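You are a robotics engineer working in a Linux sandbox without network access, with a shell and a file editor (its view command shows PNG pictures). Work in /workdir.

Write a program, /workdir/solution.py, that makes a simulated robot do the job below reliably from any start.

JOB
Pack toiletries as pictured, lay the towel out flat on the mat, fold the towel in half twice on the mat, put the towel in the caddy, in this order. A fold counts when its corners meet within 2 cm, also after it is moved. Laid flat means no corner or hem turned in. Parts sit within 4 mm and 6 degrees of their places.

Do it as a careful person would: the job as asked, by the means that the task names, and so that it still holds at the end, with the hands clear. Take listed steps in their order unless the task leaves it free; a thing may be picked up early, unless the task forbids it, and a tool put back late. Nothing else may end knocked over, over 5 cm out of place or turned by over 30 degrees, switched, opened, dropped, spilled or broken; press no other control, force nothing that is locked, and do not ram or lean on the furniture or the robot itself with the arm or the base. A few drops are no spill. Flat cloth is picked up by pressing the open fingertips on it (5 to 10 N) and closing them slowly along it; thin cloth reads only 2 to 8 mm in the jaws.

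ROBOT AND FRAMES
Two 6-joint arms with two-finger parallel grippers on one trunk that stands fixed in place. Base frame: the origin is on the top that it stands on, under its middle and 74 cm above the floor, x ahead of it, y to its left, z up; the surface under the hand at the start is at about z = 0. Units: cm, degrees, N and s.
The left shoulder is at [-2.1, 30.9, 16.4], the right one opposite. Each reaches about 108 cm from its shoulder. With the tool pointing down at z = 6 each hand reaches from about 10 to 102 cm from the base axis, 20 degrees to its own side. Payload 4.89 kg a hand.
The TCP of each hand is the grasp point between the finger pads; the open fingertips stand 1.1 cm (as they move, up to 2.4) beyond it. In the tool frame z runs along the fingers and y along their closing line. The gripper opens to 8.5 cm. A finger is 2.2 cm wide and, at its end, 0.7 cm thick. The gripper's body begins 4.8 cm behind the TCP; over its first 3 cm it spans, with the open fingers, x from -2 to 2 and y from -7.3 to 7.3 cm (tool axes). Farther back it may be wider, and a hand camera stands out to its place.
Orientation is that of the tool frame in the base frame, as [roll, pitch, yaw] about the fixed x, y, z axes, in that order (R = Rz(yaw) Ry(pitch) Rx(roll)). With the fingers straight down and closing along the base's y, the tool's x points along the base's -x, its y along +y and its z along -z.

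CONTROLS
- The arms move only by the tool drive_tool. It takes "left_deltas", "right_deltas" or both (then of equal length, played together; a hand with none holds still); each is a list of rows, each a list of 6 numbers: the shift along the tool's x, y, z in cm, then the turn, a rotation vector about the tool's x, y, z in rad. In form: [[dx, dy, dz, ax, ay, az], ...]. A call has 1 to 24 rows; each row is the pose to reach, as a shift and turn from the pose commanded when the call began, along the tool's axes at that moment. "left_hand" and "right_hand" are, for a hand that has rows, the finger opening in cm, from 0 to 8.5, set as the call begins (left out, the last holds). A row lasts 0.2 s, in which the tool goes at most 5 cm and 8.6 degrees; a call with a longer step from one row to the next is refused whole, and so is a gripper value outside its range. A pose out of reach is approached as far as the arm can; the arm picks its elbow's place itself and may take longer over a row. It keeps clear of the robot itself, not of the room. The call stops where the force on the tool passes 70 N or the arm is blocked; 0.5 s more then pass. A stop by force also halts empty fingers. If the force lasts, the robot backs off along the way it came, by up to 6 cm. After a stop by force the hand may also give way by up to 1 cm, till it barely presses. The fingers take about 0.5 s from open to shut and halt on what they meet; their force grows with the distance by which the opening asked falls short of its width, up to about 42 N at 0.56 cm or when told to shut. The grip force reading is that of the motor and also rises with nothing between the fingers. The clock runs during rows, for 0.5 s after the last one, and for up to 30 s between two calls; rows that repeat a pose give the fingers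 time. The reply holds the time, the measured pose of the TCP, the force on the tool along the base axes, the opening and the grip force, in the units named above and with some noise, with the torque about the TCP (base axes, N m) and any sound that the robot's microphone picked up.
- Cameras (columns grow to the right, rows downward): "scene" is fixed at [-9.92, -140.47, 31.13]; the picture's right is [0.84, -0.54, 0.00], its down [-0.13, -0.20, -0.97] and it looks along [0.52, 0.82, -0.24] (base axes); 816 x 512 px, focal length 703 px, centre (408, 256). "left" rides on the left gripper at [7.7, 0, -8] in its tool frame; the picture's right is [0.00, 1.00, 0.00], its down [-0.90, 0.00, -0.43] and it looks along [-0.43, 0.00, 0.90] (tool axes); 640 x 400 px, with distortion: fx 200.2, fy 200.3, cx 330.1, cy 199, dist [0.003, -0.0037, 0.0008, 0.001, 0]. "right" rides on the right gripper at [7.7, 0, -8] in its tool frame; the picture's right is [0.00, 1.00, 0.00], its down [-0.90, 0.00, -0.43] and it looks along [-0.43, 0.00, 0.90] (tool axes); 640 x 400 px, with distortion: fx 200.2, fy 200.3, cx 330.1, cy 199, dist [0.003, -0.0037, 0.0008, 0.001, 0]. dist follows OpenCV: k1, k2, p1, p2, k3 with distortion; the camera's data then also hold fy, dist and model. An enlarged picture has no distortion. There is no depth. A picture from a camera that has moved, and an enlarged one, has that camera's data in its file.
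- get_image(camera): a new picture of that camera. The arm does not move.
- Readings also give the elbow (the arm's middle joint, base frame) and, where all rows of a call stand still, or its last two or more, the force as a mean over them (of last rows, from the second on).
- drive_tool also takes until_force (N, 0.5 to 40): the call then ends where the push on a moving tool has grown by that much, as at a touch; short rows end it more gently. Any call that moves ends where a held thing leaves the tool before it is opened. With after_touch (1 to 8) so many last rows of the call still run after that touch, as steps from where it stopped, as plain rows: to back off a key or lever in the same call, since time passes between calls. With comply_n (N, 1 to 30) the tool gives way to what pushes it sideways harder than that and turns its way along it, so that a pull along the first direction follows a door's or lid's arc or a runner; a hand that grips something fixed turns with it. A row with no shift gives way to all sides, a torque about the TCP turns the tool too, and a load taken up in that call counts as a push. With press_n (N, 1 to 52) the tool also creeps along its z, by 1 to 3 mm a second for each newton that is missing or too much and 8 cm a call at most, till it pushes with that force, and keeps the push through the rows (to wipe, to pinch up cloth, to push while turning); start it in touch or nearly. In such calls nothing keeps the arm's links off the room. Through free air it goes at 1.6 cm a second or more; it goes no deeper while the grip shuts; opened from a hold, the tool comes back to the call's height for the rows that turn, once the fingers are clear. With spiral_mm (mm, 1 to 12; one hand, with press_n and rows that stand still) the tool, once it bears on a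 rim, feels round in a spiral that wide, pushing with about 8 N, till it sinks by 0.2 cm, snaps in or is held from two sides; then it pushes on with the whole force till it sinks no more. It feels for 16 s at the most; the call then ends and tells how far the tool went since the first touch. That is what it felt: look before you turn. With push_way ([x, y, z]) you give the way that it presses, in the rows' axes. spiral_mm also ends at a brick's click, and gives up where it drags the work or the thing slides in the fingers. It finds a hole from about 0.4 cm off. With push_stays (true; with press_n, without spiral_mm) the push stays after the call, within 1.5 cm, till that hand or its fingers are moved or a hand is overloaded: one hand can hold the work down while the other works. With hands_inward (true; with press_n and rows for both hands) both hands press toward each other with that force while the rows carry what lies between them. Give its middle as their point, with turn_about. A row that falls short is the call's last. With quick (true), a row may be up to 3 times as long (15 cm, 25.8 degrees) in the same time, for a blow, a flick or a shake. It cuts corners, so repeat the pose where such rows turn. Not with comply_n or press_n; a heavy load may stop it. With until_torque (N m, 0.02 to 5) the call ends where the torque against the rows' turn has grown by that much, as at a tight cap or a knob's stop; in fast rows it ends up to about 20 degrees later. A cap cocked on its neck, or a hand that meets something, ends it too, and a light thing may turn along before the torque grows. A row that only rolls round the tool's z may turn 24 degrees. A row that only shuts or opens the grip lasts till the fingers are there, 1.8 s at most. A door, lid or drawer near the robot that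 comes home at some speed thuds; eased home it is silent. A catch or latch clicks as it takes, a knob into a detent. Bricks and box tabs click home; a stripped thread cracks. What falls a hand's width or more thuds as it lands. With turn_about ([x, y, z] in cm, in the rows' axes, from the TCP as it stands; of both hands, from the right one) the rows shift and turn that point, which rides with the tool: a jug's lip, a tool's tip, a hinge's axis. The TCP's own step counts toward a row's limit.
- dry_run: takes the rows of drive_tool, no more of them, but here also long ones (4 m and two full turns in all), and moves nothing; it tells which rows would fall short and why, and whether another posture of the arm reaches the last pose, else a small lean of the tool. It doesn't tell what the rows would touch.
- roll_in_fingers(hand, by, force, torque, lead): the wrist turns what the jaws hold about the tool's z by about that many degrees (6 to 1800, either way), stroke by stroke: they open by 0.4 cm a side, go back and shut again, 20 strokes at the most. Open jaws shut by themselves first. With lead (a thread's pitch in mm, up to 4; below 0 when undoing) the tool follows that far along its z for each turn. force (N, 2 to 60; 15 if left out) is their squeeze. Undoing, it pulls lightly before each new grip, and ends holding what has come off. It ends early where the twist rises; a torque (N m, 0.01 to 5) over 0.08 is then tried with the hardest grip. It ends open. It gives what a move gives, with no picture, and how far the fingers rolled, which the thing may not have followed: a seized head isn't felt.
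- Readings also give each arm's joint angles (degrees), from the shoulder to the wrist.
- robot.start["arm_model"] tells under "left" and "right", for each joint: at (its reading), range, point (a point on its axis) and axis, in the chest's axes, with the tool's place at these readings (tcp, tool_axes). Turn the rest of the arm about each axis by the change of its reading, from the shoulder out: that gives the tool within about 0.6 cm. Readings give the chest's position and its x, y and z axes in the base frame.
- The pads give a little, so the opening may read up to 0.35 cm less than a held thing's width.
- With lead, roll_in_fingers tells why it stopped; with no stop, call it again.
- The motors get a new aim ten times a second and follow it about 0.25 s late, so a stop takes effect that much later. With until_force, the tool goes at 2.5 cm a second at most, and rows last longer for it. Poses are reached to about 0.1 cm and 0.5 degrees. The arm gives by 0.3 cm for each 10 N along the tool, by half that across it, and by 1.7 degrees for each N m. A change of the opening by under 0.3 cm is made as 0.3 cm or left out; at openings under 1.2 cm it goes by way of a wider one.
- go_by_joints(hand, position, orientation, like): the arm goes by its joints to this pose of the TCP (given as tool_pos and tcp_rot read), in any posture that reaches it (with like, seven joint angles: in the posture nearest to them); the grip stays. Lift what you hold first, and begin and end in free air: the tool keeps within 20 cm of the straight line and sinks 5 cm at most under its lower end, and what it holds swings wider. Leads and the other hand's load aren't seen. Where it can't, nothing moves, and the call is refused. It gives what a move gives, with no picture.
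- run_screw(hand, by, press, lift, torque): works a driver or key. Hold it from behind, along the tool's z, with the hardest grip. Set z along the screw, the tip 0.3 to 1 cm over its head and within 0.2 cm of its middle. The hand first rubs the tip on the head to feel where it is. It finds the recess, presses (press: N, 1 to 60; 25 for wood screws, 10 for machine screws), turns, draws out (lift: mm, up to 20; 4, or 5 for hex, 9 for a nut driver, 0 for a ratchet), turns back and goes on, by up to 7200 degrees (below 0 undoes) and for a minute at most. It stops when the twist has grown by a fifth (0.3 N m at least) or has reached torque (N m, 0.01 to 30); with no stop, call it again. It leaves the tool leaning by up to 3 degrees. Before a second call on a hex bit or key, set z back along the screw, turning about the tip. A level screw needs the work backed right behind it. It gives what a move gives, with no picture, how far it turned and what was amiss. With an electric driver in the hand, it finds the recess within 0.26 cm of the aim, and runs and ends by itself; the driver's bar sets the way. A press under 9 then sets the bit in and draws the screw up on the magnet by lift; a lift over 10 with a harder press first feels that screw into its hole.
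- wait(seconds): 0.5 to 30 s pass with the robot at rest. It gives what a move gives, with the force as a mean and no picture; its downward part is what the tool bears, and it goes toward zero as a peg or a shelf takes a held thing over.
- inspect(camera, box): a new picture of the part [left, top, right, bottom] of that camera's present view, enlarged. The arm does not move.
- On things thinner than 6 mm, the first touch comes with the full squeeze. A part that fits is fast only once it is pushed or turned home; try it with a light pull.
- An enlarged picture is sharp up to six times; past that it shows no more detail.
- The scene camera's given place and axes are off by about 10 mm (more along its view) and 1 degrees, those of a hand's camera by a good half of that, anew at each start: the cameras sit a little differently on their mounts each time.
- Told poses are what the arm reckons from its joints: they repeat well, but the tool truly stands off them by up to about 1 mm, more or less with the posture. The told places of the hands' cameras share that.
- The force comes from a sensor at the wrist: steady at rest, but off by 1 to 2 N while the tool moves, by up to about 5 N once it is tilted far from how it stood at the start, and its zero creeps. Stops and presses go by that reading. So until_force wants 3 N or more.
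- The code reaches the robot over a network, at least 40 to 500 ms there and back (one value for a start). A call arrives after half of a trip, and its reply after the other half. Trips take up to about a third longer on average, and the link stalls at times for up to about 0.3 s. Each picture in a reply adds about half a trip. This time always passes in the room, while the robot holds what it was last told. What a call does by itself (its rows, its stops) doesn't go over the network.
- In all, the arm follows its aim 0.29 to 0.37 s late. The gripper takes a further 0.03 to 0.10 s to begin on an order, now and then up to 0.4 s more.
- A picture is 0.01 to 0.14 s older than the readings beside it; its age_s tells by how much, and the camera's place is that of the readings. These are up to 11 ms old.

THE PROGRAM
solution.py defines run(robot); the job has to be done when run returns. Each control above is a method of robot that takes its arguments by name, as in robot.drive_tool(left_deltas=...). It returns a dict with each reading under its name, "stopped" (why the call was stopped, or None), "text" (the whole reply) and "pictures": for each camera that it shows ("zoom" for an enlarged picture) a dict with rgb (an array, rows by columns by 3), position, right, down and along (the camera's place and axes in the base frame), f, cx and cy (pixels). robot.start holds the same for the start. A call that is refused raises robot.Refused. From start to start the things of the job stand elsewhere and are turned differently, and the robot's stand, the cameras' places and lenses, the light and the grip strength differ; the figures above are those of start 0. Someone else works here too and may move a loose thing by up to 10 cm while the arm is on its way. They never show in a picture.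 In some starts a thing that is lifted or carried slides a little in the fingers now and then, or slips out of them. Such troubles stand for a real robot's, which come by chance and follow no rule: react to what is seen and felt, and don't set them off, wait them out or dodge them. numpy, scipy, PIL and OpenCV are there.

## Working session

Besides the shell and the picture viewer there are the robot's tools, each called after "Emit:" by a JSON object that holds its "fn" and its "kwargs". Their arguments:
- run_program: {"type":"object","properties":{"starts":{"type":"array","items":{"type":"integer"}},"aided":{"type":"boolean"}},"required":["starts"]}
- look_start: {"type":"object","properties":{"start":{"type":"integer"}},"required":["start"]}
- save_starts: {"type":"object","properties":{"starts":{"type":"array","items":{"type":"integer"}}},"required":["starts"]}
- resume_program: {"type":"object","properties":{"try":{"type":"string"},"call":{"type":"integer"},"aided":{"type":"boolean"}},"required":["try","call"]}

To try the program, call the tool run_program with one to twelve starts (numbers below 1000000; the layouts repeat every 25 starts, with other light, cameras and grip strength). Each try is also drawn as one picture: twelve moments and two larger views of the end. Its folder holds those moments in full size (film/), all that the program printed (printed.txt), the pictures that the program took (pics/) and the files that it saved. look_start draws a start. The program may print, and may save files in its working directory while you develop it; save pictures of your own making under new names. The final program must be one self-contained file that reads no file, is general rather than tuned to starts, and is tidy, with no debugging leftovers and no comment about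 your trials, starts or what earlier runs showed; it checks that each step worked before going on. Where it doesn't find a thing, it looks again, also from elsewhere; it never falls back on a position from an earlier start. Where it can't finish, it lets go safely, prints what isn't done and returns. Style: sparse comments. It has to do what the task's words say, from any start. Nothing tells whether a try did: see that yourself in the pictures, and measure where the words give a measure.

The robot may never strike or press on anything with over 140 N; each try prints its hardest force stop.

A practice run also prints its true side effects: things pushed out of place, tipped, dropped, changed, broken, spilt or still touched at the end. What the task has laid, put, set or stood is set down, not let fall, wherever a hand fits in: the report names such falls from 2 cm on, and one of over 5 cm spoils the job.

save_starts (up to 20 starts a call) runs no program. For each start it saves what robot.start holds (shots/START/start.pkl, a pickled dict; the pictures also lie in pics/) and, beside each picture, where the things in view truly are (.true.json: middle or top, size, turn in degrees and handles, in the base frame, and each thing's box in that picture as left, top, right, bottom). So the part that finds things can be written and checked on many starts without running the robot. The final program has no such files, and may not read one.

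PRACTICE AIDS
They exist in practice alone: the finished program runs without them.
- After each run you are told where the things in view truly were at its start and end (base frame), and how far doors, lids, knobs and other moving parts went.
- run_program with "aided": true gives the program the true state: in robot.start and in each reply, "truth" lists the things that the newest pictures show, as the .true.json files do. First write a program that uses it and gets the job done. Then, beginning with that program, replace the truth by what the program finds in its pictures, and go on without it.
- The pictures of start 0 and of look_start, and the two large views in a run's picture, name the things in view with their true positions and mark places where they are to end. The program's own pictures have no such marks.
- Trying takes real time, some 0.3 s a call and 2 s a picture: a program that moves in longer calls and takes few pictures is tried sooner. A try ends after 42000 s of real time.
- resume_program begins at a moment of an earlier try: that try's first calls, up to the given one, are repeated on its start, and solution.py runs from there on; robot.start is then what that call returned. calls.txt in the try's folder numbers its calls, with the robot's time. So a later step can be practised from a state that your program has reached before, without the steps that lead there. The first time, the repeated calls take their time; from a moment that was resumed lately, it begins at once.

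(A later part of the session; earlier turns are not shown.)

```bash
cd /workdir && for r in runs/020_*; do grep -e '#' -e 'spiral' -e '= caddy' -e '= travel' -e '= shampoo' $r/log.txt | sed 's/right_//; s/ g=[0-9.]*//; s/ r=\[[^]]*\]//' | cut -c1-330; done
```

```text
      = caddy [36.3, -43.6, 1.6] -89.0 0
      = travel shampoo [42.1, -28.5, 5.1] -5.0 0
      = shampoo cap [31.1, -27.6, 1.3] 85.0 0
      = travel shampoo [42.0, -29.0, 5.1] -5.0 1
      = travel shampoo [41.0, -49.1, 8.7] -89.0 1
      = travel shampoo [49.2, -48.9, 8.7] -90.0 1
      = travel shampoo [49.2, -48.9, 7.2] -90.0 0
  # touch 0 0.30 [ 0.04 -0.07  2.04]
24 dev_run r t=51.4 p=[49.36, -48.95, 8.43] F=[0.4, -0.7, 1.6] o=2.8 {'press_n': 8, 'spiral_mm': 5} STOP row 3 (right hand): it sank and bears again, or is held from two sides; the commanded pose is now the measured one ['the right tool went since the first touch: [0.07, 0.12, -2.09]']
      = caddy [36.4, -43.5, 1.6] -89.0 0
      = travel shampoo [49.3, -48.9, 5.1] -90.0 0
  # spiral [ 0.13 -0.   -0.11] stopped in row 3 (right hand): it sank and bears again, or is held from two sides; the commanded pose is now the measured one
      = travel shampoo [49.2, -48.9, 9.0] -90.0 0
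      = travel shampoo [49.6, -48.7, 8.7] -89.0 0
      = caddy [36.5, -43.5, 1.6] -89.0 0
      = travel shampoo [49.6, -48.7, 7.3] -89.0 0
  # touch 0.35 0.25 [-0.03 -0.04  2.12]
29 dev_run r t=61.2 p=[49.7, -48.83, 8.43] F=[0.5, 0.1, 0.9] o=2.8 {'press_n': 8, 'spiral_mm': 5} STOP row 3 (right hand): it sank and bears again, or is held from two sides; the commanded pose is now the measured one ['the right tool went since the first touch: [0.05, 0.03, -2.1]']
      = caddy [36.7, -43.4, 1.6] -89.0 0
      = travel shampoo [49.6, -48.8, 5.1] -89.0 0
  # spiral [ 0.04 -0.07 -0.11] stopped in row 3 (right hand): it sank and bears again, or is held from two sides; the commanded pose is now the measured one
      = travel shampoo [49.6, -48.7, 9.0] -89.0 0
      = travel shampoo [49.6, -48.8, 8.8] -89.0 1
      = travel shampoo [49.6, -48.8, 5.1] -88.0 0
  # touch 0 0 [ 0.05 -0.01 -0.1 ]
      = travel shampoo [49.6, -48.7, 5.1] -89.0 0
      = shampoo cap [31.2, -27.6, 1.3] 85.0 0
      = shampoo cap [41.6, -48.8, 11.9] 87.0 0
      = shampoo cap [49.8, -49.5, 11.9] 87.0 1
      = shampoo cap [49.8, -49.5, 10.6] 87.0 0
  # touch 0 -0.70 [0.07 0.   0.66]
48 dev_run r t=112.5 p=[49.53, -49.71, 12.02] F=[0.6, -0.3, 8.2] o=2.55 {'press_n': 8, 'spiral_mm': 5}  ['the right tool went since the first touch: [-0.35, -0.22, -0.15]']
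      = caddy [36.6, -43.2, 1.6] -88.0 0
      = travel shampoo [49.3, -48.6, 5.1] -88.0 3
      = shampoo cap [49.5, -49.8, 10.5] 84.0 10
  # spiral [-0.26 -0.23  0.52] None
      = travel shampoo [49.5, -48.5, 5.1] -88.0 0
      = shampoo cap [49.3, -49.7, 12.0] 84.0 10
      = shampoo cap [49.9, -48.3, 12.0] 84.0 10
      = shampoo cap [49.9, -48.3, 10.8] 83.0 8
  # touch 0.30 0.30 [ 0.04 -0.01  0.73]
53 dev_run r t=135.1 p=[49.56, -48.5, 12.24] F=[2.1, 0.4, 7.5] o=2.55 {'press_n': 8, 'spiral_mm': 5}  ['the right tool went since the first touch: [-0.42, -0.26, 0.02]']
      = caddy [36.5, -43.0, 1.6] -88.0 0
      = travel shampoo [49.2, -48.4, 5.2] -88.0 4
      = shampoo cap [49.5, -48.5, 10.8] 83.0 5
  # spiral [-0.32 -0.31  0.74] None
      = travel shampoo [49.5, -48.2, 5.1] -88.0 0
      = shampoo cap [49.5, -48.5, 12.0] 82.0 5
      = shampoo cap [49.5, -48.5, 12.1] 82.0 5
      = shampoo cap [49.5, -48.4, 10.5] 82.0 5
  # touch 0 -0.25 [0.   0.01 0.49]
58 dev_run r t=150.3 p=[49.84, -48.34, 11.23] F=[-0.3, 0.1, 4.4] o=2.55 {'press_n': 8, 'spiral_mm': 5} STOP row 3 (right hand): it sank and bears again, or is held from two sides; the commanded pose is now the measured one ['the right tool went since the first touch: [0.23, 0.08, -0.78]']
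      = caddy [36.6, -43.0, 1.6] -88.0 0
      = travel shampoo [49.6, -48.3, 5.1] -88.0 2
      = shampoo cap [49.8, -48.4, 9.8] 82.0 5
  # spiral [ 0.3   0.06 -0.27] stopped in row 3 (right hand): it sank and bears again, or is held from two sides; the commanded pose is now the measured one
      = travel shampoo [49.5, -48.3, 5.1] -88.0 0
      = shampoo cap [49.8, -48.4, 12.2] 82.0 5
      = shampoo cap [49.5, -48.2, 12.1] 82.0 5
      = shampoo cap [49.5, -48.2, 10.7] 82.0 5
  # touch 0 0 [0.02 0.04 0.66]
63 dev_run r t=160.3 p=[49.56, -48.34, 11.19] F=[-0.5, 0.4, 3.8] o=2.55 {'press_n': 8, 'spiral_mm': 5} STOP row 3 (right hand): it sank and bears again, or is held from two sides; the commanded pose is now the measured one ['the right tool went since the first touch: [-0.09, -0.16, -0.95]']
      = shampoo cap [49.5, -48.4, 9.7] 82.0 5
  # spiral [ 0.   -0.16 -0.31] stopped in row 3 (right hand): it sank and bears again, or is held from two sides; the commanded pose is now the measured one
      = shampoo cap [49.5, -48.3, 9.7] 84.0 0
      = caddy [33.4, -92.8, 1.6] -93.0 0
      = travel shampoo [42.8, -76.9, 5.1] -1.0 0
      = shampoo cap [31.8, -76.7, 1.3] 89.0 0
      = travel shampoo [42.8, -77.1, 5.1] -1.0 0
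      = travel shampoo [37.7, -99.3, 8.7] -93.0 0
      = travel shampoo [45.7, -98.9, 8.7] -93.0 1
      = caddy [33.3, -92.7, 1.6] -93.0 0
      = travel shampoo [45.7, -99.0, 7.1] -93.0 0
  # touch 0 0.30 [ 0.04 -0.04  1.97]
24 dev_run r t=75.1 p=[45.87, -98.47, 8.34] F=[-3.9, 1.0, 7.6] o=2.8 {'press_n': 8, 'spiral_mm': 5}  ['the right tool went since the first touch: [0.15, 0.52, -0.02]']
      = caddy [33.4, -92.2, 1.6] -93.0 0
      = travel shampoo [45.8, -98.5, 5.1] -93.0 0
  # spiral [ 0.19  0.44 -0.14] None
      = caddy [33.5, -92.2, 1.6] -93.0 0
      = travel shampoo [46.0, -98.4, 8.8] -93.0 0
      = travel shampoo [46.2, -98.2, 8.8] -93.0 0
      = caddy [33.7, -92.1, 1.6] -92.0 0
      = travel shampoo [46.2, -98.2, 7.1] -93.0 0
  # touch 0.35 0.25 [-0.01  0.02  1.92]
29 dev_run r t=101.0 p=[46.38, -97.72, 8.29] F=[-3.5, -0.5, 5.5] o=2.8 {'press_n': 8, 'spiral_mm': 5}  ['the right tool went since the first touch: [0.18, 0.55, -0.04]']
      = caddy [33.9, -91.6, 1.6] -92.0 0
      = travel shampoo [46.4, -97.7, 5.1] -93.0 0
  # spiral [ 0.15  0.51 -0.19] None
      = caddy [34.0, -91.5, 1.6] -92.0 0
      = travel shampoo [46.5, -97.6, 8.7] -93.0 0
      = travel shampoo [46.5, -97.7, 8.7] -93.0 0
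      = travel shampoo [46.5, -97.8, 8.9] -92.0 0
      = travel shampoo [46.4, -97.7, 5.1] -92.0 0
  # touch 0 0 [-0.06 -0.02 -0.19]
      = travel shampoo [46.4, -97.8, 5.1] -92.0 0
      = shampoo cap [31.9, -76.7, 1.3] 89.0 0
      = shampoo cap [38.4, -97.7, 12.0] 86.0 0
      = shampoo cap [46.5, -98.4, 12.0] 86.0 0
      = shampoo cap [46.4, -98.4, 10.6] 86.0 0
  # touch 0 -0.70 [-0.03  0.02  0.58]
48 dev_run r t=157.5 p=[46.66, -98.99, 12.03] F=[0.3, -0.5, 8.6] o=2.6 {'press_n': 8, 'spiral_mm': 5}  ['the right tool went since the first touch: [0.18, -0.5, -0.09]']
      = travel shampoo [46.4, -97.7, 5.0] -92.0 0
      = shampoo cap [46.6, -98.9, 10.5] 87.0 4
  # spiral [ 0.19 -0.53  0.49] None
      = travel shampoo [46.4, -97.7, 5.1] -92.0 0
      = shampoo cap [46.6, -98.8, 11.9] 87.0 4
      = shampoo cap [46.7, -97.4, 12.0] 86.0 4
      = shampoo cap [46.7, -97.4, 10.7] 86.0 4
  # touch 0.30 0.30 [-0.01 -0.02  0.61]
53 dev_run r t=181.6 p=[46.99, -97.94, 12.03] F=[0.7, -0.6, 7.3] o=2.6 {'press_n': 8, 'spiral_mm': 5}  ['the right tool went since the first touch: [0.23, -0.48, -0.09]']
      = caddy [33.9, -91.5, 1.6] -92.0 0
      = travel shampoo [46.4, -97.7, 5.0] -92.0 0
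      = shampoo cap [47.0, -97.9, 10.6] 86.0 0
  # spiral [ 0.26 -0.53  0.49] None
      = travel shampoo [46.5, -97.7, 5.1] -92.0 0
      = shampoo cap [46.9, -97.8, 12.0] 86.0 1
      = shampoo cap [46.4, -98.0, 12.1] 86.0 1
      = shampoo cap [46.4, -97.9, 10.6] 86.0 1
  # touch 0 -0.25 [0.02 0.01 0.5 ]
58 dev_run r t=204.9 p=[46.84, -97.81, 11.13] F=[-0.2, -0.3, 2.5] o=2.6 {'press_n': 8, 'spiral_mm': 5} STOP row 3 (right hand): it sank and bears again, or is held from two sides; the commanded pose is now the measured one ['the right tool went since the first touch: [0.4, 0.14, -0.89]']
      = caddy [34.0, -91.5, 1.6] -92.0 0
      = travel shampoo [46.6, -97.8, 5.1] -92.0 3
      = shampoo cap [46.8, -97.8, 9.7] 86.0 1
  # spiral [ 0.41  0.14 -0.41] stopped in row 3 (right hand): it sank and bears again, or is held from two sides; the commanded pose is now the measured one
      = travel shampoo [46.4, -97.7, 5.1] -92.0 0
      = shampoo cap [46.8, -97.8, 12.4] 86.0 1
      = shampoo cap [46.4, -97.9, 12.2] 85.0 1
      = shampoo cap [46.4, -97.8, 9.8] 85.0 1
  # touch 0 0 [-0.03  0.05 -0.31]
      = shampoo cap [46.4, -97.8, 9.7] 85.0 0
```

```bash
cd /workdir && ls -la . src tmp runs | head -150 && cat build.sh
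```

```text
.:
total 112
drwxr-xr-x  9 agent agent  4096 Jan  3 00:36 .
drwxr-xr-x 22 root  root   4096 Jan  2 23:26 ..
drwxr-xr-x  2 agent agent  4096 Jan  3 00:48 __pycache__
-rwxr-xr-x  1 agent agent   319 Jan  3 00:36 build.sh
-rw-r--r--  1 agent agent  1570 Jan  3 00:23 exp1.py
-rwxr-xr-x  1 agent agent   131 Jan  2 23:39 last.sh
-rw-r--r--  1 agent agent 11502 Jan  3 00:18 lib0.py
-rw-r--r--  1 agent agent   774 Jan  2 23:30 mont.py
drwxr-xr-x  2 agent agent  4096 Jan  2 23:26 pics
drwxr-xr-x 39 agent agent  4096 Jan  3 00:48 runs
-rw-r--r--  1 agent agent   475 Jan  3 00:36 see.py
drwxr-xr-x 34 agent agent  4096 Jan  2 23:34 shots
-rw-r--r--  1 agent agent 29397 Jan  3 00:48 solution.py
drwxr-xr-x  2 agent agent  4096 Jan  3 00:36 src
drwxr-xr-x  3 agent agent  4096 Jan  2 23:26 start0
-rw-r--r--  1 agent agent  1170 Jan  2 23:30 tab.py
-rw-r--r--  1 agent agent   732 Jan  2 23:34 tab2.py
drwxr-xr-x  2 agent agent  4096 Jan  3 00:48 tmp

runs:
total 156
drwxr-xr-x 39 agent agent 4096 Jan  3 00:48 .
drwxr-xr-x  9 agent agent 4096 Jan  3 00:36 ..
drwxr-xr-x  3 agent agent 4096 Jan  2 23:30 002_start1
drwxr-xr-x  4 agent agent 4096 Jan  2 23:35 004_start4
drwxr-xr-x  4 agent agent 4096 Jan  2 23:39 005_start4
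drwxr-xr-x  4 agent agent 4096 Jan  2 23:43 006_start4
drwxr-xr-x  4 agent agent 4096 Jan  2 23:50 007_start4
drwxr-xr-x  4 agent agent 4096 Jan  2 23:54 008_start4
drwxr-xr-x  4 agent agent 4096 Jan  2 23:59 009_start4
drwxr-xr-x  4 agent agent 4096 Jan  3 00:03 010_start4
drwxr-xr-x  4 agent agent 4096 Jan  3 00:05 011_start4
drwxr-xr-x  4 agent agent 4096 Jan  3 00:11 012_start4
drwxr-xr-x  4 agent agent 4096 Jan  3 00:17 013_start4
drwxr-xr-x  4 agent agent 4096 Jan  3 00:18 014_start4
drwxr-xr-x  4 agent agent 4096 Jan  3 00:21 015_start4
drwxr-xr-x  4 agent agent 4096 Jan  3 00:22 016_start4
drwxr-xr-x  4 agent agent 4096 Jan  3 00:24 017_start0
drwxr-xr-x  4 agent agent 4096 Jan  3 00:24 017_start10
drwxr-xr-x  4 agent agent 4096 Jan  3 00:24 017_start113
drwxr-xr-x  4 agent agent 4096 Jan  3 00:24 017_start19
drwxr-xr-x  4 agent agent 4096 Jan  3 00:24 017_start2
drwxr-xr-x  4 agent agent 4096 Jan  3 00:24 017_start23
drwxr-xr-x  4 agent agent 4096 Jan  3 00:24 017_start6
drwxr-xr-x  4 agent agent 4096 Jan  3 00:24 017_start7
drwxr-xr-x  4 agent agent 4096 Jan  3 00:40 018_start4
drwxr-xr-x  4 agent agent 4096 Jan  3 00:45 019_start0
drwxr-xr-x  4 agent agent 4096 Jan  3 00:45 019_start1
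drwxr-xr-x  4 agent agent 4096 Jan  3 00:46 019_start10
drwxr-xr-x  4 agent agent 4096 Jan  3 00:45 019_start11
drwxr-xr-x  4 agent agent 4096 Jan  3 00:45 019_start12
drwxr-xr-x  4 agent agent 4096 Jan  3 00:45 019_start2
drwxr-xr-x  4 agent agent 4096 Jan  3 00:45 019_start3
drwxr-xr-x  4 agent agent 4096 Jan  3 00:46 019_start5
drwxr-xr-x  4 agent agent 4096 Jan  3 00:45 019_start6
drwxr-xr-x  4 agent agent 4096 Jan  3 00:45 019_start7
drwxr-xr-x  4 agent agent 4096 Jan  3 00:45 019_start8
drwxr-xr-x  4 agent agent 4096 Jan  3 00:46 019_start9
drwxr-xr-x  4 agent agent 4096 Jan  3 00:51 020_start7
drwxr-xr-x  4 agent agent 4096 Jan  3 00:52 020_start9

src:
total 44
drwxr-xr-x 2 agent agent 4096 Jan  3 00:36 .
drwxr-xr-x 9 agent agent 4096 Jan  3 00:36 ..
-rw-r--r-- 1 agent agent 7713 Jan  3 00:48 a_core.py
-rw-r--r-- 1 agent agent 9309 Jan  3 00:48 b_vision.py
-rw-r--r-- 1 agent agent 7667 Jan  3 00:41 c_pack.py
-rw-r--r-- 1 agent agent  189 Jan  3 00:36 e_run.py
-rw-r--r-- 1 agent agent 3271 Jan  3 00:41 z_dev.py

tmp:
total 3308
drwxr-xr-x 2 agent agent   4096 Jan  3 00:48 .
drwxr-xr-x 9 agent agent   4096 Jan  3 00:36 ..
-rw-r--r-- 1 agent agent 128303 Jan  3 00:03 a.jpg
-rw-r--r-- 1 agent agent   1462 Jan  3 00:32 a.txt
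-rw-r--r-- 1 agent agent   1453 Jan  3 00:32 b.txt
-rw-r--r-- 1 agent agent   4146 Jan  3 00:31 cal.pkl
-rw-r--r-- 1 agent agent   4146 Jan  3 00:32 cal0.pkl
-rw-r--r-- 1 agent agent   4146 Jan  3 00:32 cal1.pkl
-rw-r--r-- 1 agent agent   1085 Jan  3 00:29 col.py
-rw-r--r-- 1 agent agent 393535 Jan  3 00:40 m.jpg
-rw-r--r-- 1 agent agent 965582 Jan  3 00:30 m.png
-rw-r--r-- 1 agent agent 963130 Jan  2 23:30 m2.jpg
-rw-r--r-- 1 agent agent 831882 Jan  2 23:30 m3.jpg
-rw-r--r-- 1 agent agent   1077 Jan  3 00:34 off.py
-rw-r--r-- 1 agent agent   1445 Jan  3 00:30 t1.py
-rw-r--r-- 1 agent agent   2833 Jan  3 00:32 t2.py
-rw-r--r-- 1 agent agent   1124 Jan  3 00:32 t3.py
-rw-r--r-- 1 agent agent    993 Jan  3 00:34 t4.py
-rw-r--r-- 1 agent agent    736 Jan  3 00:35 t5.py
-rw-r--r-- 1 agent agent   1609 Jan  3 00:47 t6.py
-rw-r--r-- 1 agent agent    699 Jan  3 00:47 t7.py
-rw-r--r-- 1 agent agent   5995 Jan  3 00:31 vis0.py
-rw-r--r-- 1 agent agent   1248 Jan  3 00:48 x1.py
#!/bin/bash
# build.sh [extra.py]: dev build;  build.sh final: without notes and harness
cd /workdir
if [ "$1" = final ]; then cat src/[a-e]_*.py | grep -v '^ *note(' > solution.py; else cat src/[a-e]_*.py src/z_dev.py $1 > solution.py; fi
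python3 -m py_compile solution.py; python3 -m pyflakes solution.py 2>/dev/null
```

```bash
cd /workdir && cat src/a_core.py src/b_vision.py
```

```text
"""Packs the toiletries, lays the towel on the mat, folds it twice and puts it in the caddy.

Lengths are in cm and angles in degrees. A pose is a 4 x 4 matrix in the base frame.
"""
from dataclasses import dataclass

import cv2
import numpy as np
from numpy.linalg import inv, norm
from scipy.ndimage import gaussian_filter1d, map_coordinates
from scipy.spatial import ConvexHull
from scipy.spatial.transform import Rotation


class Unfinished(Exception):
    """A step of the job can't be brought to its end."""


# ---------------------------------------------------------------- geometry

DOWN = np.diag([-1.0, 1.0, -1.0, 1.0])
CAMERA_OFFSET = 7.7


def frame(x=0.0, y=0.0, z=0.0, yaw=0.0, pitch=0.0, roll=0.0):
    pose = np.eye(4)
    pose[:3, :3] = Rotation.from_euler("xyz", [roll, pitch, yaw], degrees=True).as_matrix()
    pose[:3, 3] = x, y, z
    return pose


def tool(x, y, z, yaw=0.0):
    """Fingers down; at yaw 0 they close along y and the camera is on the robot's side."""
    return frame(x, y, z, yaw) @ DOWN


def spot(pose):
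    return pose[:3, 3].copy()


def bearing(vector):
    return np.degrees(np.arctan2(vector[1], vector[0]))


def heading(pose):
    return wrap(bearing(pose[:, 1]) - 90)


def wrap(angle, period=360):
    return (angle + period / 2) % period - period / 2


def unit(vector):
    return np.asarray(vector) / (norm(vector, axis=-1, keepdims=True) + 1e-12)


def shifted(pose, x=0.0, y=0.0, z=0.0):
    return frame(x, y, z) @ pose


def at_height(pose, z):
    return shifted(pose, z=z - pose[2, 3])


def turned(pose, turn):
    """The pose turned in its place by a rotation vector in base axes."""
    pose = pose.copy()
    pose[:3, :3] = Rotation.from_rotvec(turn, degrees=True).as_matrix() @ pose[:3, :3]
    return pose


def offset(values):
    return turned(frame(*values[:3]), values[3:6])


def turn_between(a, b):
    return Rotation.from_matrix(b[:3, :3] @ a[:3, :3].T).as_rotvec(degrees=True)


def apart(a, b):
    return norm(spot(a) - spot(b))


def apply(pose, points):
    return np.asarray(points) @ pose[:3, :3].T + pose[:3, 3]


def line(a, b, step=4.0):
    shift, turn = spot(b) - spot(a), turn_between(a, b)
    rows = int(max(norm(shift) / step, norm(turn) / 7.5)) + 1
    return [turned(shifted(a, *shift * k), turn * k) for k in np.arange(1, rows + 1) / rows]


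def block(length, width, bottom, top, corner=0.0, edge=0.0):
    """Points that span a box with rounded upright corners and rounded level edges."""
    points = []
    for lean in np.radians([0, 30, 60, 90] if edge else [0]):
        radius, inset = corner - edge * (1 - np.cos(lean)), edge * (1 - np.sin(lean))
        for angle in np.radians(np.arange(0, 91, 15) if corner else [0]):
            x = length / 2 - corner + radius * np.cos(angle)
            y = width / 2 - corner + radius * np.sin(angle)
            points += [(i * x, j * y, z) for i in (-1, 1) for j in (-1, 1)
                       for z in (bottom + inset, top - inset)]
    return np.array(points)


def tip_reach(opening):
    """How far the fingertips stand beyond the TCP."""
    return 2.4 - 0.018 * opening ** 2


def hand_shape(opening):
    """Convex pieces of the gripper in the tool frame."""
    tip, inner = tip_reach(opening), opening / 2
    pad = [(x, y, z) for x in (-1.1, 1.1)
           for y, z in ((inner, tip), (inner + 0.7, tip), (inner, tip - 3.8), (inner + 2, tip - 3.8))]
    link = [(x, y, z) for x in (-1.9, 1.9)
            for y, z in ((inner + 0.3, tip - 3.8), (inner + 3, tip - 4.5), (inner + 3, -7.5), (0, -7))]
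    palm = block(7.5, 7.5, -15, -6.5, 3.7)
    return [np.array(piece) * (1, side, 1) for piece in (pad, link) for side in (-1, 1)] + [
        np.vstack([palm, block(4, 6, -5, -4.8)])]


# ---------------------------------------------------------------- motion

class Rig:
    """The robot, its two arms and their latest readings."""

    def __init__(self, robot):
        self.robot = robot
        self.readings = dict(robot.start)
        self.left, self.right = Arm(self, "left", 1), Arm(self, "right", -1)

    def drive(self, paths, opening=None, **options):
        """Plays each arm's list of poses, all together; tells whether they ran to their end."""
        rows = max(map(len, paths.values()))
        paths = {arm: [arm.pose] + path + path[-1:] * (rows - len(path)) for arm, path in paths.items()}
        for first in range(0, rows, 24):
            call = dict(options)
            for arm, path in paths.items():
                steps = inv(path[first]) @ np.array(path[first + 1:first + 25])
                turns = Rotation.from_matrix(steps[:, :3, :3]).as_rotvec()
                call[f"{arm.name}_deltas"] = np.hstack([steps[:, :3, 3], turns]).round(5).tolist()
                if opening is not None and first == 0:
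                    call[f"{arm.name}_hand"] = float(opening)
            self.readings = self.robot.drive_tool(**call)
            if self.readings["stopped"]:
                return False
        return True


class Arm:
    NEAREST = 26.0

    def __init__(self, rig, name, side):
        self.rig, self.name, self.side = rig, name, side
        self.foot = np.array([6.0, 42.0 * side])
        self.mount = np.eye(4)

    def reading(self, key):
        return self.rig.readings[f"{self.name}_{key}"]

    @property
    def pose(self):
        return frame(*self.reading("tool_pos"), *self.reading("tcp_rot")[::-1])

    @property
    def opening(self):
        return self.reading("opening")

    def path(self, *poses, step=4.0):
        ends = [self.pose, *poses]
        return [pose for a, b in zip(ends, poses) for pose in line(a, b, step)]

    def move(self, *poses, step=4.0, **options):
        return self.rig.drive({self: self.path(*poses, poses[-1], step=step)}, **options)

    def stay(self, rows=1, **options):
        return self.rig.drive({self: [self.pose] * rows}, **options)

    def rise(self, by, **options):
        """Backs off upward. After a press the aim lies deeper than the hand, so this comes first."""
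        return self.move(shifted(self.pose, z=by), **options)

    def route(self, goal, height):
        """A path up to a free height, around the arm's own foot and down to the goal."""
        start = self.pose
        ends = [at_height(pose, max(height, pose[2, 3])) for pose in (start, goal)]
        keep = min(29, *(norm(pose[:2, 3] - self.foot) for pose in ends))
        middle = []
        for pose in line(*ends, 3.8):
            outward = pose[:2, 3] - self.foot
            middle.append(shifted(pose, *unit(outward) * max(0, keep - norm(outward))))
        return self.path(ends[0], *middle, goal, step=4.6) + [goal]

    def travel(self, goal, height=14.0, **options):
        if not self.rig.drive({self: self.route(goal, height)}, **options):
            raise Unfinished(f"the {self.name} arm was stopped on its way")

    def within_reach(self, pose):
        """Close to its own foot the arm gets down only with the wrist leaning outward."""
        outward = pose[:2, 3] - self.foot
        lean = np.clip(3 * (self.NEAREST - norm(outward)), 0, 30)
        return turned(pose, lean * unit([-outward[1], outward[0], 0]))

    def look(self, at=None):
        """A picture of the hand's camera: its whole view, or the part around a point."""
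        box = [0, 0, 640, 400]
        if at is not None:
            x, y, z = apply(inv(self.pose @ frame(CAMERA_OFFSET, 0, -8, pitch=-25.6)), at)
            left = int(np.clip(110 + 200 * y / z, 0, 200))
            top = int(np.clip(62 - 200 * x / z, 0, 125))
            box = [left, top, left + 440, top + 275]
        return View(self, self.rig.robot.inspect(camera=self.name, box=box)["pictures"]["zoom"])


# ---------------------------------------------------------------- things and how they are seen

@dataclass(frozen=True)
class Colour:
    """A sector of the plane of log(R/G) and log(B/G), and the channel mix that shows its edges."""
    hue: float
    spread: float
    least: float
    mix: tuple


BLUE = Colour(151, 24, 0.28, (-1, 0, 1))
GREEN = Colour(-146, 22, 0.17, (-0.6, 1, -0.4))
PINK = Colour(22, 24, 0.12, (0.55, -1, 0.45))
PURPLE = Colour(62, 18, 0.25, (0.3, -1, 0.7))
YELLOW = Colour(-82, 14, 0.5, (0.3, 0.7, -1))


@dataclass(eq=False)
class Thing:
    """A rigid thing as convex pieces; its origin is under its middle, x along its length."""
    name: str
    colour: Colour
    shape: list

    @property
    def size(self):
        return np.vstack(self.shape).max(0) * (2, 2, 1)


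@dataclass(eq=False)
class Part(Thing):
    """The fingertips take it grip_height above its foot; its seat is given in the caddy's frame."""
    grip_width: float
    grip_height: float
    seat: tuple
    clicks: bool = False


CADDY = Thing("caddy", BLUE, [np.vstack([block(35, 19, 3.1, 3.1, 1.2), block(34.7, 18.7, 0.3, 0.3, 1.2)])])
DISH = Part("soap dish", GREEN, [block(8.6, 5.8, 0.75, 1.05), block(7.8, 5, 0.3, 1.65, 0.5)],
            5.2, 1.25, (12.72, 3.85, 0.4))
SOAP = Part("soap", PINK, [block(6.95, 4.15, 0.1, 2.4, 0.74, 0.74)], 4.2, 1.4, (12.72, 3.85, 0.8))
LID = Part("dish lid", GREEN, [block(8.62, 5.82, 0.15, 2.05)], 5.9, 0.5, (12.72, 3.85, 1.55), clicks=True)
BOTTLE = Part("shampoo", PURPLE, [block(4.32, 2.72, 0.1, 8.2, 0.58, 0.58), block(1.7, 1.7, 8, 9.3, 0.85)],
              2.8, 5.8, (12.7, -5.74, 0.4))
CAP = Part("shampoo cap", YELLOW, [block(2.54, 2.54, 0.3, 1.8, 1.27)], 2.6, 0.4, (12.7, -5.74, 8.8), clicks=True)
PARTS = (DISH, SOAP, LID, BOTTLE, CAP)

# How far a fit may stray from its guess: shifts and turns along the thing's own axes.
ON_LEVEL = (5, 5, 0, 0, 0, 30)
UPRIGHT = (5, 5, 1, 0, 0, 30)
ANYHOW = (2, 2, 2, 15, 15, 30)
SLID_DOWN = (0.02, 0.05, 1, 0, 0, 0)


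class View:
    """One picture of a hand's camera."""

    def __init__(self, arm, picture):
        self.arm, self.rgb = arm, picture["rgb"].astype(np.float32)
        self.focal, self.centre = picture["f"], np.array([picture["cx"], picture["cy"]]) - 0.5
        self.told = frame(*picture["position"])
        self.told[:3, :3] = np.transpose([picture["right"], picture["down"], picture["along"]])
        self.log = np.log(cv2.GaussianBlur(self.rgb, (0, 0), 0.8) + 6)
        red, blue = self.log[..., 0] - self.log[..., 1], self.log[..., 2] - self.log[..., 1]
        self.hue, self.saturation = np.degrees(np.arctan2(blue, red)), np.hypot(red, blue)
        self.hand = self.silhouette(hand_shape(arm.opening), arm.pose)

    @property
    def camera(self):
        return self.told @ self.arm.mount

    def project(self, points):
        points = apply(inv(self.camera), points)
        return self.centre + self.focal * points[..., :2] / np.maximum(points[..., 2:], 0.5)

    def ground(self, pixels, z):
        """Where the rays through these pixels meet the level z."""
        camera = self.camera
        rays = (np.asarray(pixels) - self.centre) / self.focal @ camera[:3, :2].T + camera[:3, 2]
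        return spot(camera) + rays * (z - camera[2, 3]) / np.minimum(rays[..., 2:], -0.05)

    def sample(self, image, points):
        pixels = self.project(points)
        return map_coordinates(image, [pixels[..., 1], pixels[..., 0]], order=1, mode="nearest")

    def silhouette(self, shape, pose):
        mask = np.zeros(self.hue.shape, np.uint8)
        for piece in shape:
            pixels = self.project(apply(pose, piece)).round().astype(np.int32)
            cv2.fillPoly(mask, [cv2.convexHull(pixels)], 1)
        return mask

    def mask(self, colour):
        mask = (abs(wrap(self.hue - colour.hue)) < colour.spread) & (self.saturation > colour.least)
        mask &= (self.log.max(2) > 3.7) & (self.hand == 0)
        return cv2.morphologyEx(mask.astype(np.uint8), cv2.MORPH_OPEN, np.ones((3, 3)))

    def blobs(self, colour):
        contours, _ = cv2.findContours(self.mask(colour), cv2.RETR_EXTERNAL, cv2.CHAIN_APPROX_NONE)
        return [(contour[:, 0], cv2.drawContours(np.zeros_like(self.hand), [contour], 0, 1, -1))
                for contour in contours if len(contour) > 20]

    def sighting(self, thing, pose):
        """What the picture shows of a thing that stands about at this pose."""
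        expected = self.silhouette(thing.shape, pose)
        return Sighting(self, thing, [(contour, area) for contour, area in self.blobs(thing.colour)
                                      if (area & expected).sum() > 0.25 * area.sum()])

    def search(self, thing, level):
        """Poses at which the picture shows the thing upright at about this level, the best first."""
        found = []
        for blob in self.blobs(thing.colour):
            points = self.ground(blob[0], level + 0.6 * thing.size[2])[:, :2].astype(np.float32)
            (x, y), sides, yaw = cv2.minAreaRect(points)
            if not (5 < x < 57 and 0.5 * thing.size[0] < max(sides) < 1.4 * norm(thing.size)):
                continue
            sighting = Sighting(self, thing, [blob])
            for turn in (0, 90):
                pose = fit([sighting], frame(x, y, level, yaw + turn), ON_LEVEL)
                found.append((sighting.agreement(pose), pose))
        return [pose for agreement, pose in sorted(found, key=lambda f: -f[0]) if agreement > 0.7]


class Sighting:
    """The area and the free outline of one thing in one picture."""

    def __init__(self, view, thing, blobs):
        self.view, self.thing = view, thing
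        self.area = sum((area for _, area in blobs), np.zeros_like(view.hand))
        self.hidden = view.hand.copy()
        for colour in {GREEN, PURPLE, YELLOW} - {thing.colour}:
            self.hidden |= view.mask(colour)
        doubtful = cv2.dilate(self.hidden, np.ones((13, 13)), borderValue=1)
        channel = cv2.GaussianBlur(view.rgb @ np.float32(thing.colour.mix), (0, 0), 1)
        outline = [sharpened(contour, channel)[doubtful[contour[:, 1], contour[:, 0]] == 0]
                   for contour, _ in blobs]
        outline = np.vstack([np.zeros((0, 2)), *outline])
        self.outline = outline[::1 + len(outline) // 200]

    def gaps(self, pose):
        """Distances in pixels from the outline seen to that of the thing at this pose."""
        hulls = [ConvexHull(self.view.project(apply(pose, piece))).equations for piece in self.thing.shape]
        return np.min([(self.outline @ hull[:, :2].T + hull[:, 2]).max(1) for hull in hulls], 0)

    def agreement(self, pose):
        expected, shown = self.view.silhouette(self.thing.shape, pose), self.hidden == 0
        return (expected & self.area)[shown].sum() / ((expected | self.area)[shown].sum() + 10)


def sharpened(contour, channel):
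    """Moves each point of a contour across it to where the channel falls most steeply."""
    points = gaussian_filter1d(contour.astype(float), 1, axis=0, mode="wrap")
    outward = unit(gaussian_filter1d(points, 2.5, axis=0, order=1, mode="wrap")[:, ::-1] * (-1, 1))
    steps = np.arange(-4, 4.1, 0.25)
    probes = points[:, None] + steps[:, None] * outward[:, None]
    profiles = map_coordinates(channel, [probes[..., 1], probes[..., 0]], order=1, mode="nearest")
    fall = -gaussian_filter1d(profiles, 2, axis=1, order=1, mode="nearest")
    weights = np.maximum(fall - 0.6 * fall.max(1, keepdims=True), 0) + 1e-9
    return points + outward * (weights @ steps / weights.sum(1))[:, None]


def solve(gaps, freedom):
    """The values, each within about its freedom, that close the gaps; stray gaps count little."""
    spread = np.diag(freedom)[np.flatnonzero(freedom)]
    shares = np.zeros(len(spread))
    for scale in (16, 8, 8, 4, 4, 2, 2, 1, 0.6, 0.6):
        now = gaps(shares @ spread)
        slopes = np.array([(gaps(shares @ spread + 1e-3 * step) - now) / 1e-3 for step in spread])
        weighted = slopes / (4 + 4 * (now / scale) ** 2)
        change = np.linalg.solve(weighted @ slopes.T + np.eye(len(spread)), weighted @ now + shares)
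        shares -= change / max(1, abs(change).max())
    return shares @ spread


def fit(sightings, guess, freedom):
    def gaps(values):
        return np.concatenate([sighting.gaps(guess @ offset(values)) for sighting in sightings])

    return guess @ offset(solve(gaps, freedom))


def calibrate(arm, views, poses):
    """Finds how the camera sits on the hand from several views of the same things.

    Returns the things' poses and the gap, in pixels, that is left in the worst view.
    """
    sightings = [view.sighting(thing, pose) for view in views for thing, pose in poses.items()]
    sightings = [s for s in sightings if len(s.outline) > 20]
    found = {}

    def gaps(values):
        arm.mount = offset(values)
        for k, thing in enumerate(poses, 1):
            found[thing] = poses[thing] @ offset(values[6 * k:])
        return np.concatenate([[0], *(s.gaps(found[s.thing]) for s in sightings)])

    gaps(solve(gaps, (0.7,) * 6 + ON_LEVEL * len(poses)))
    left = [[abs(s.gaps(found[s.thing])) for s in sightings if s.view is view] for view in views]
    return found, max(np.median(np.concatenate(each or [[np.inf]])) for each in left)
```

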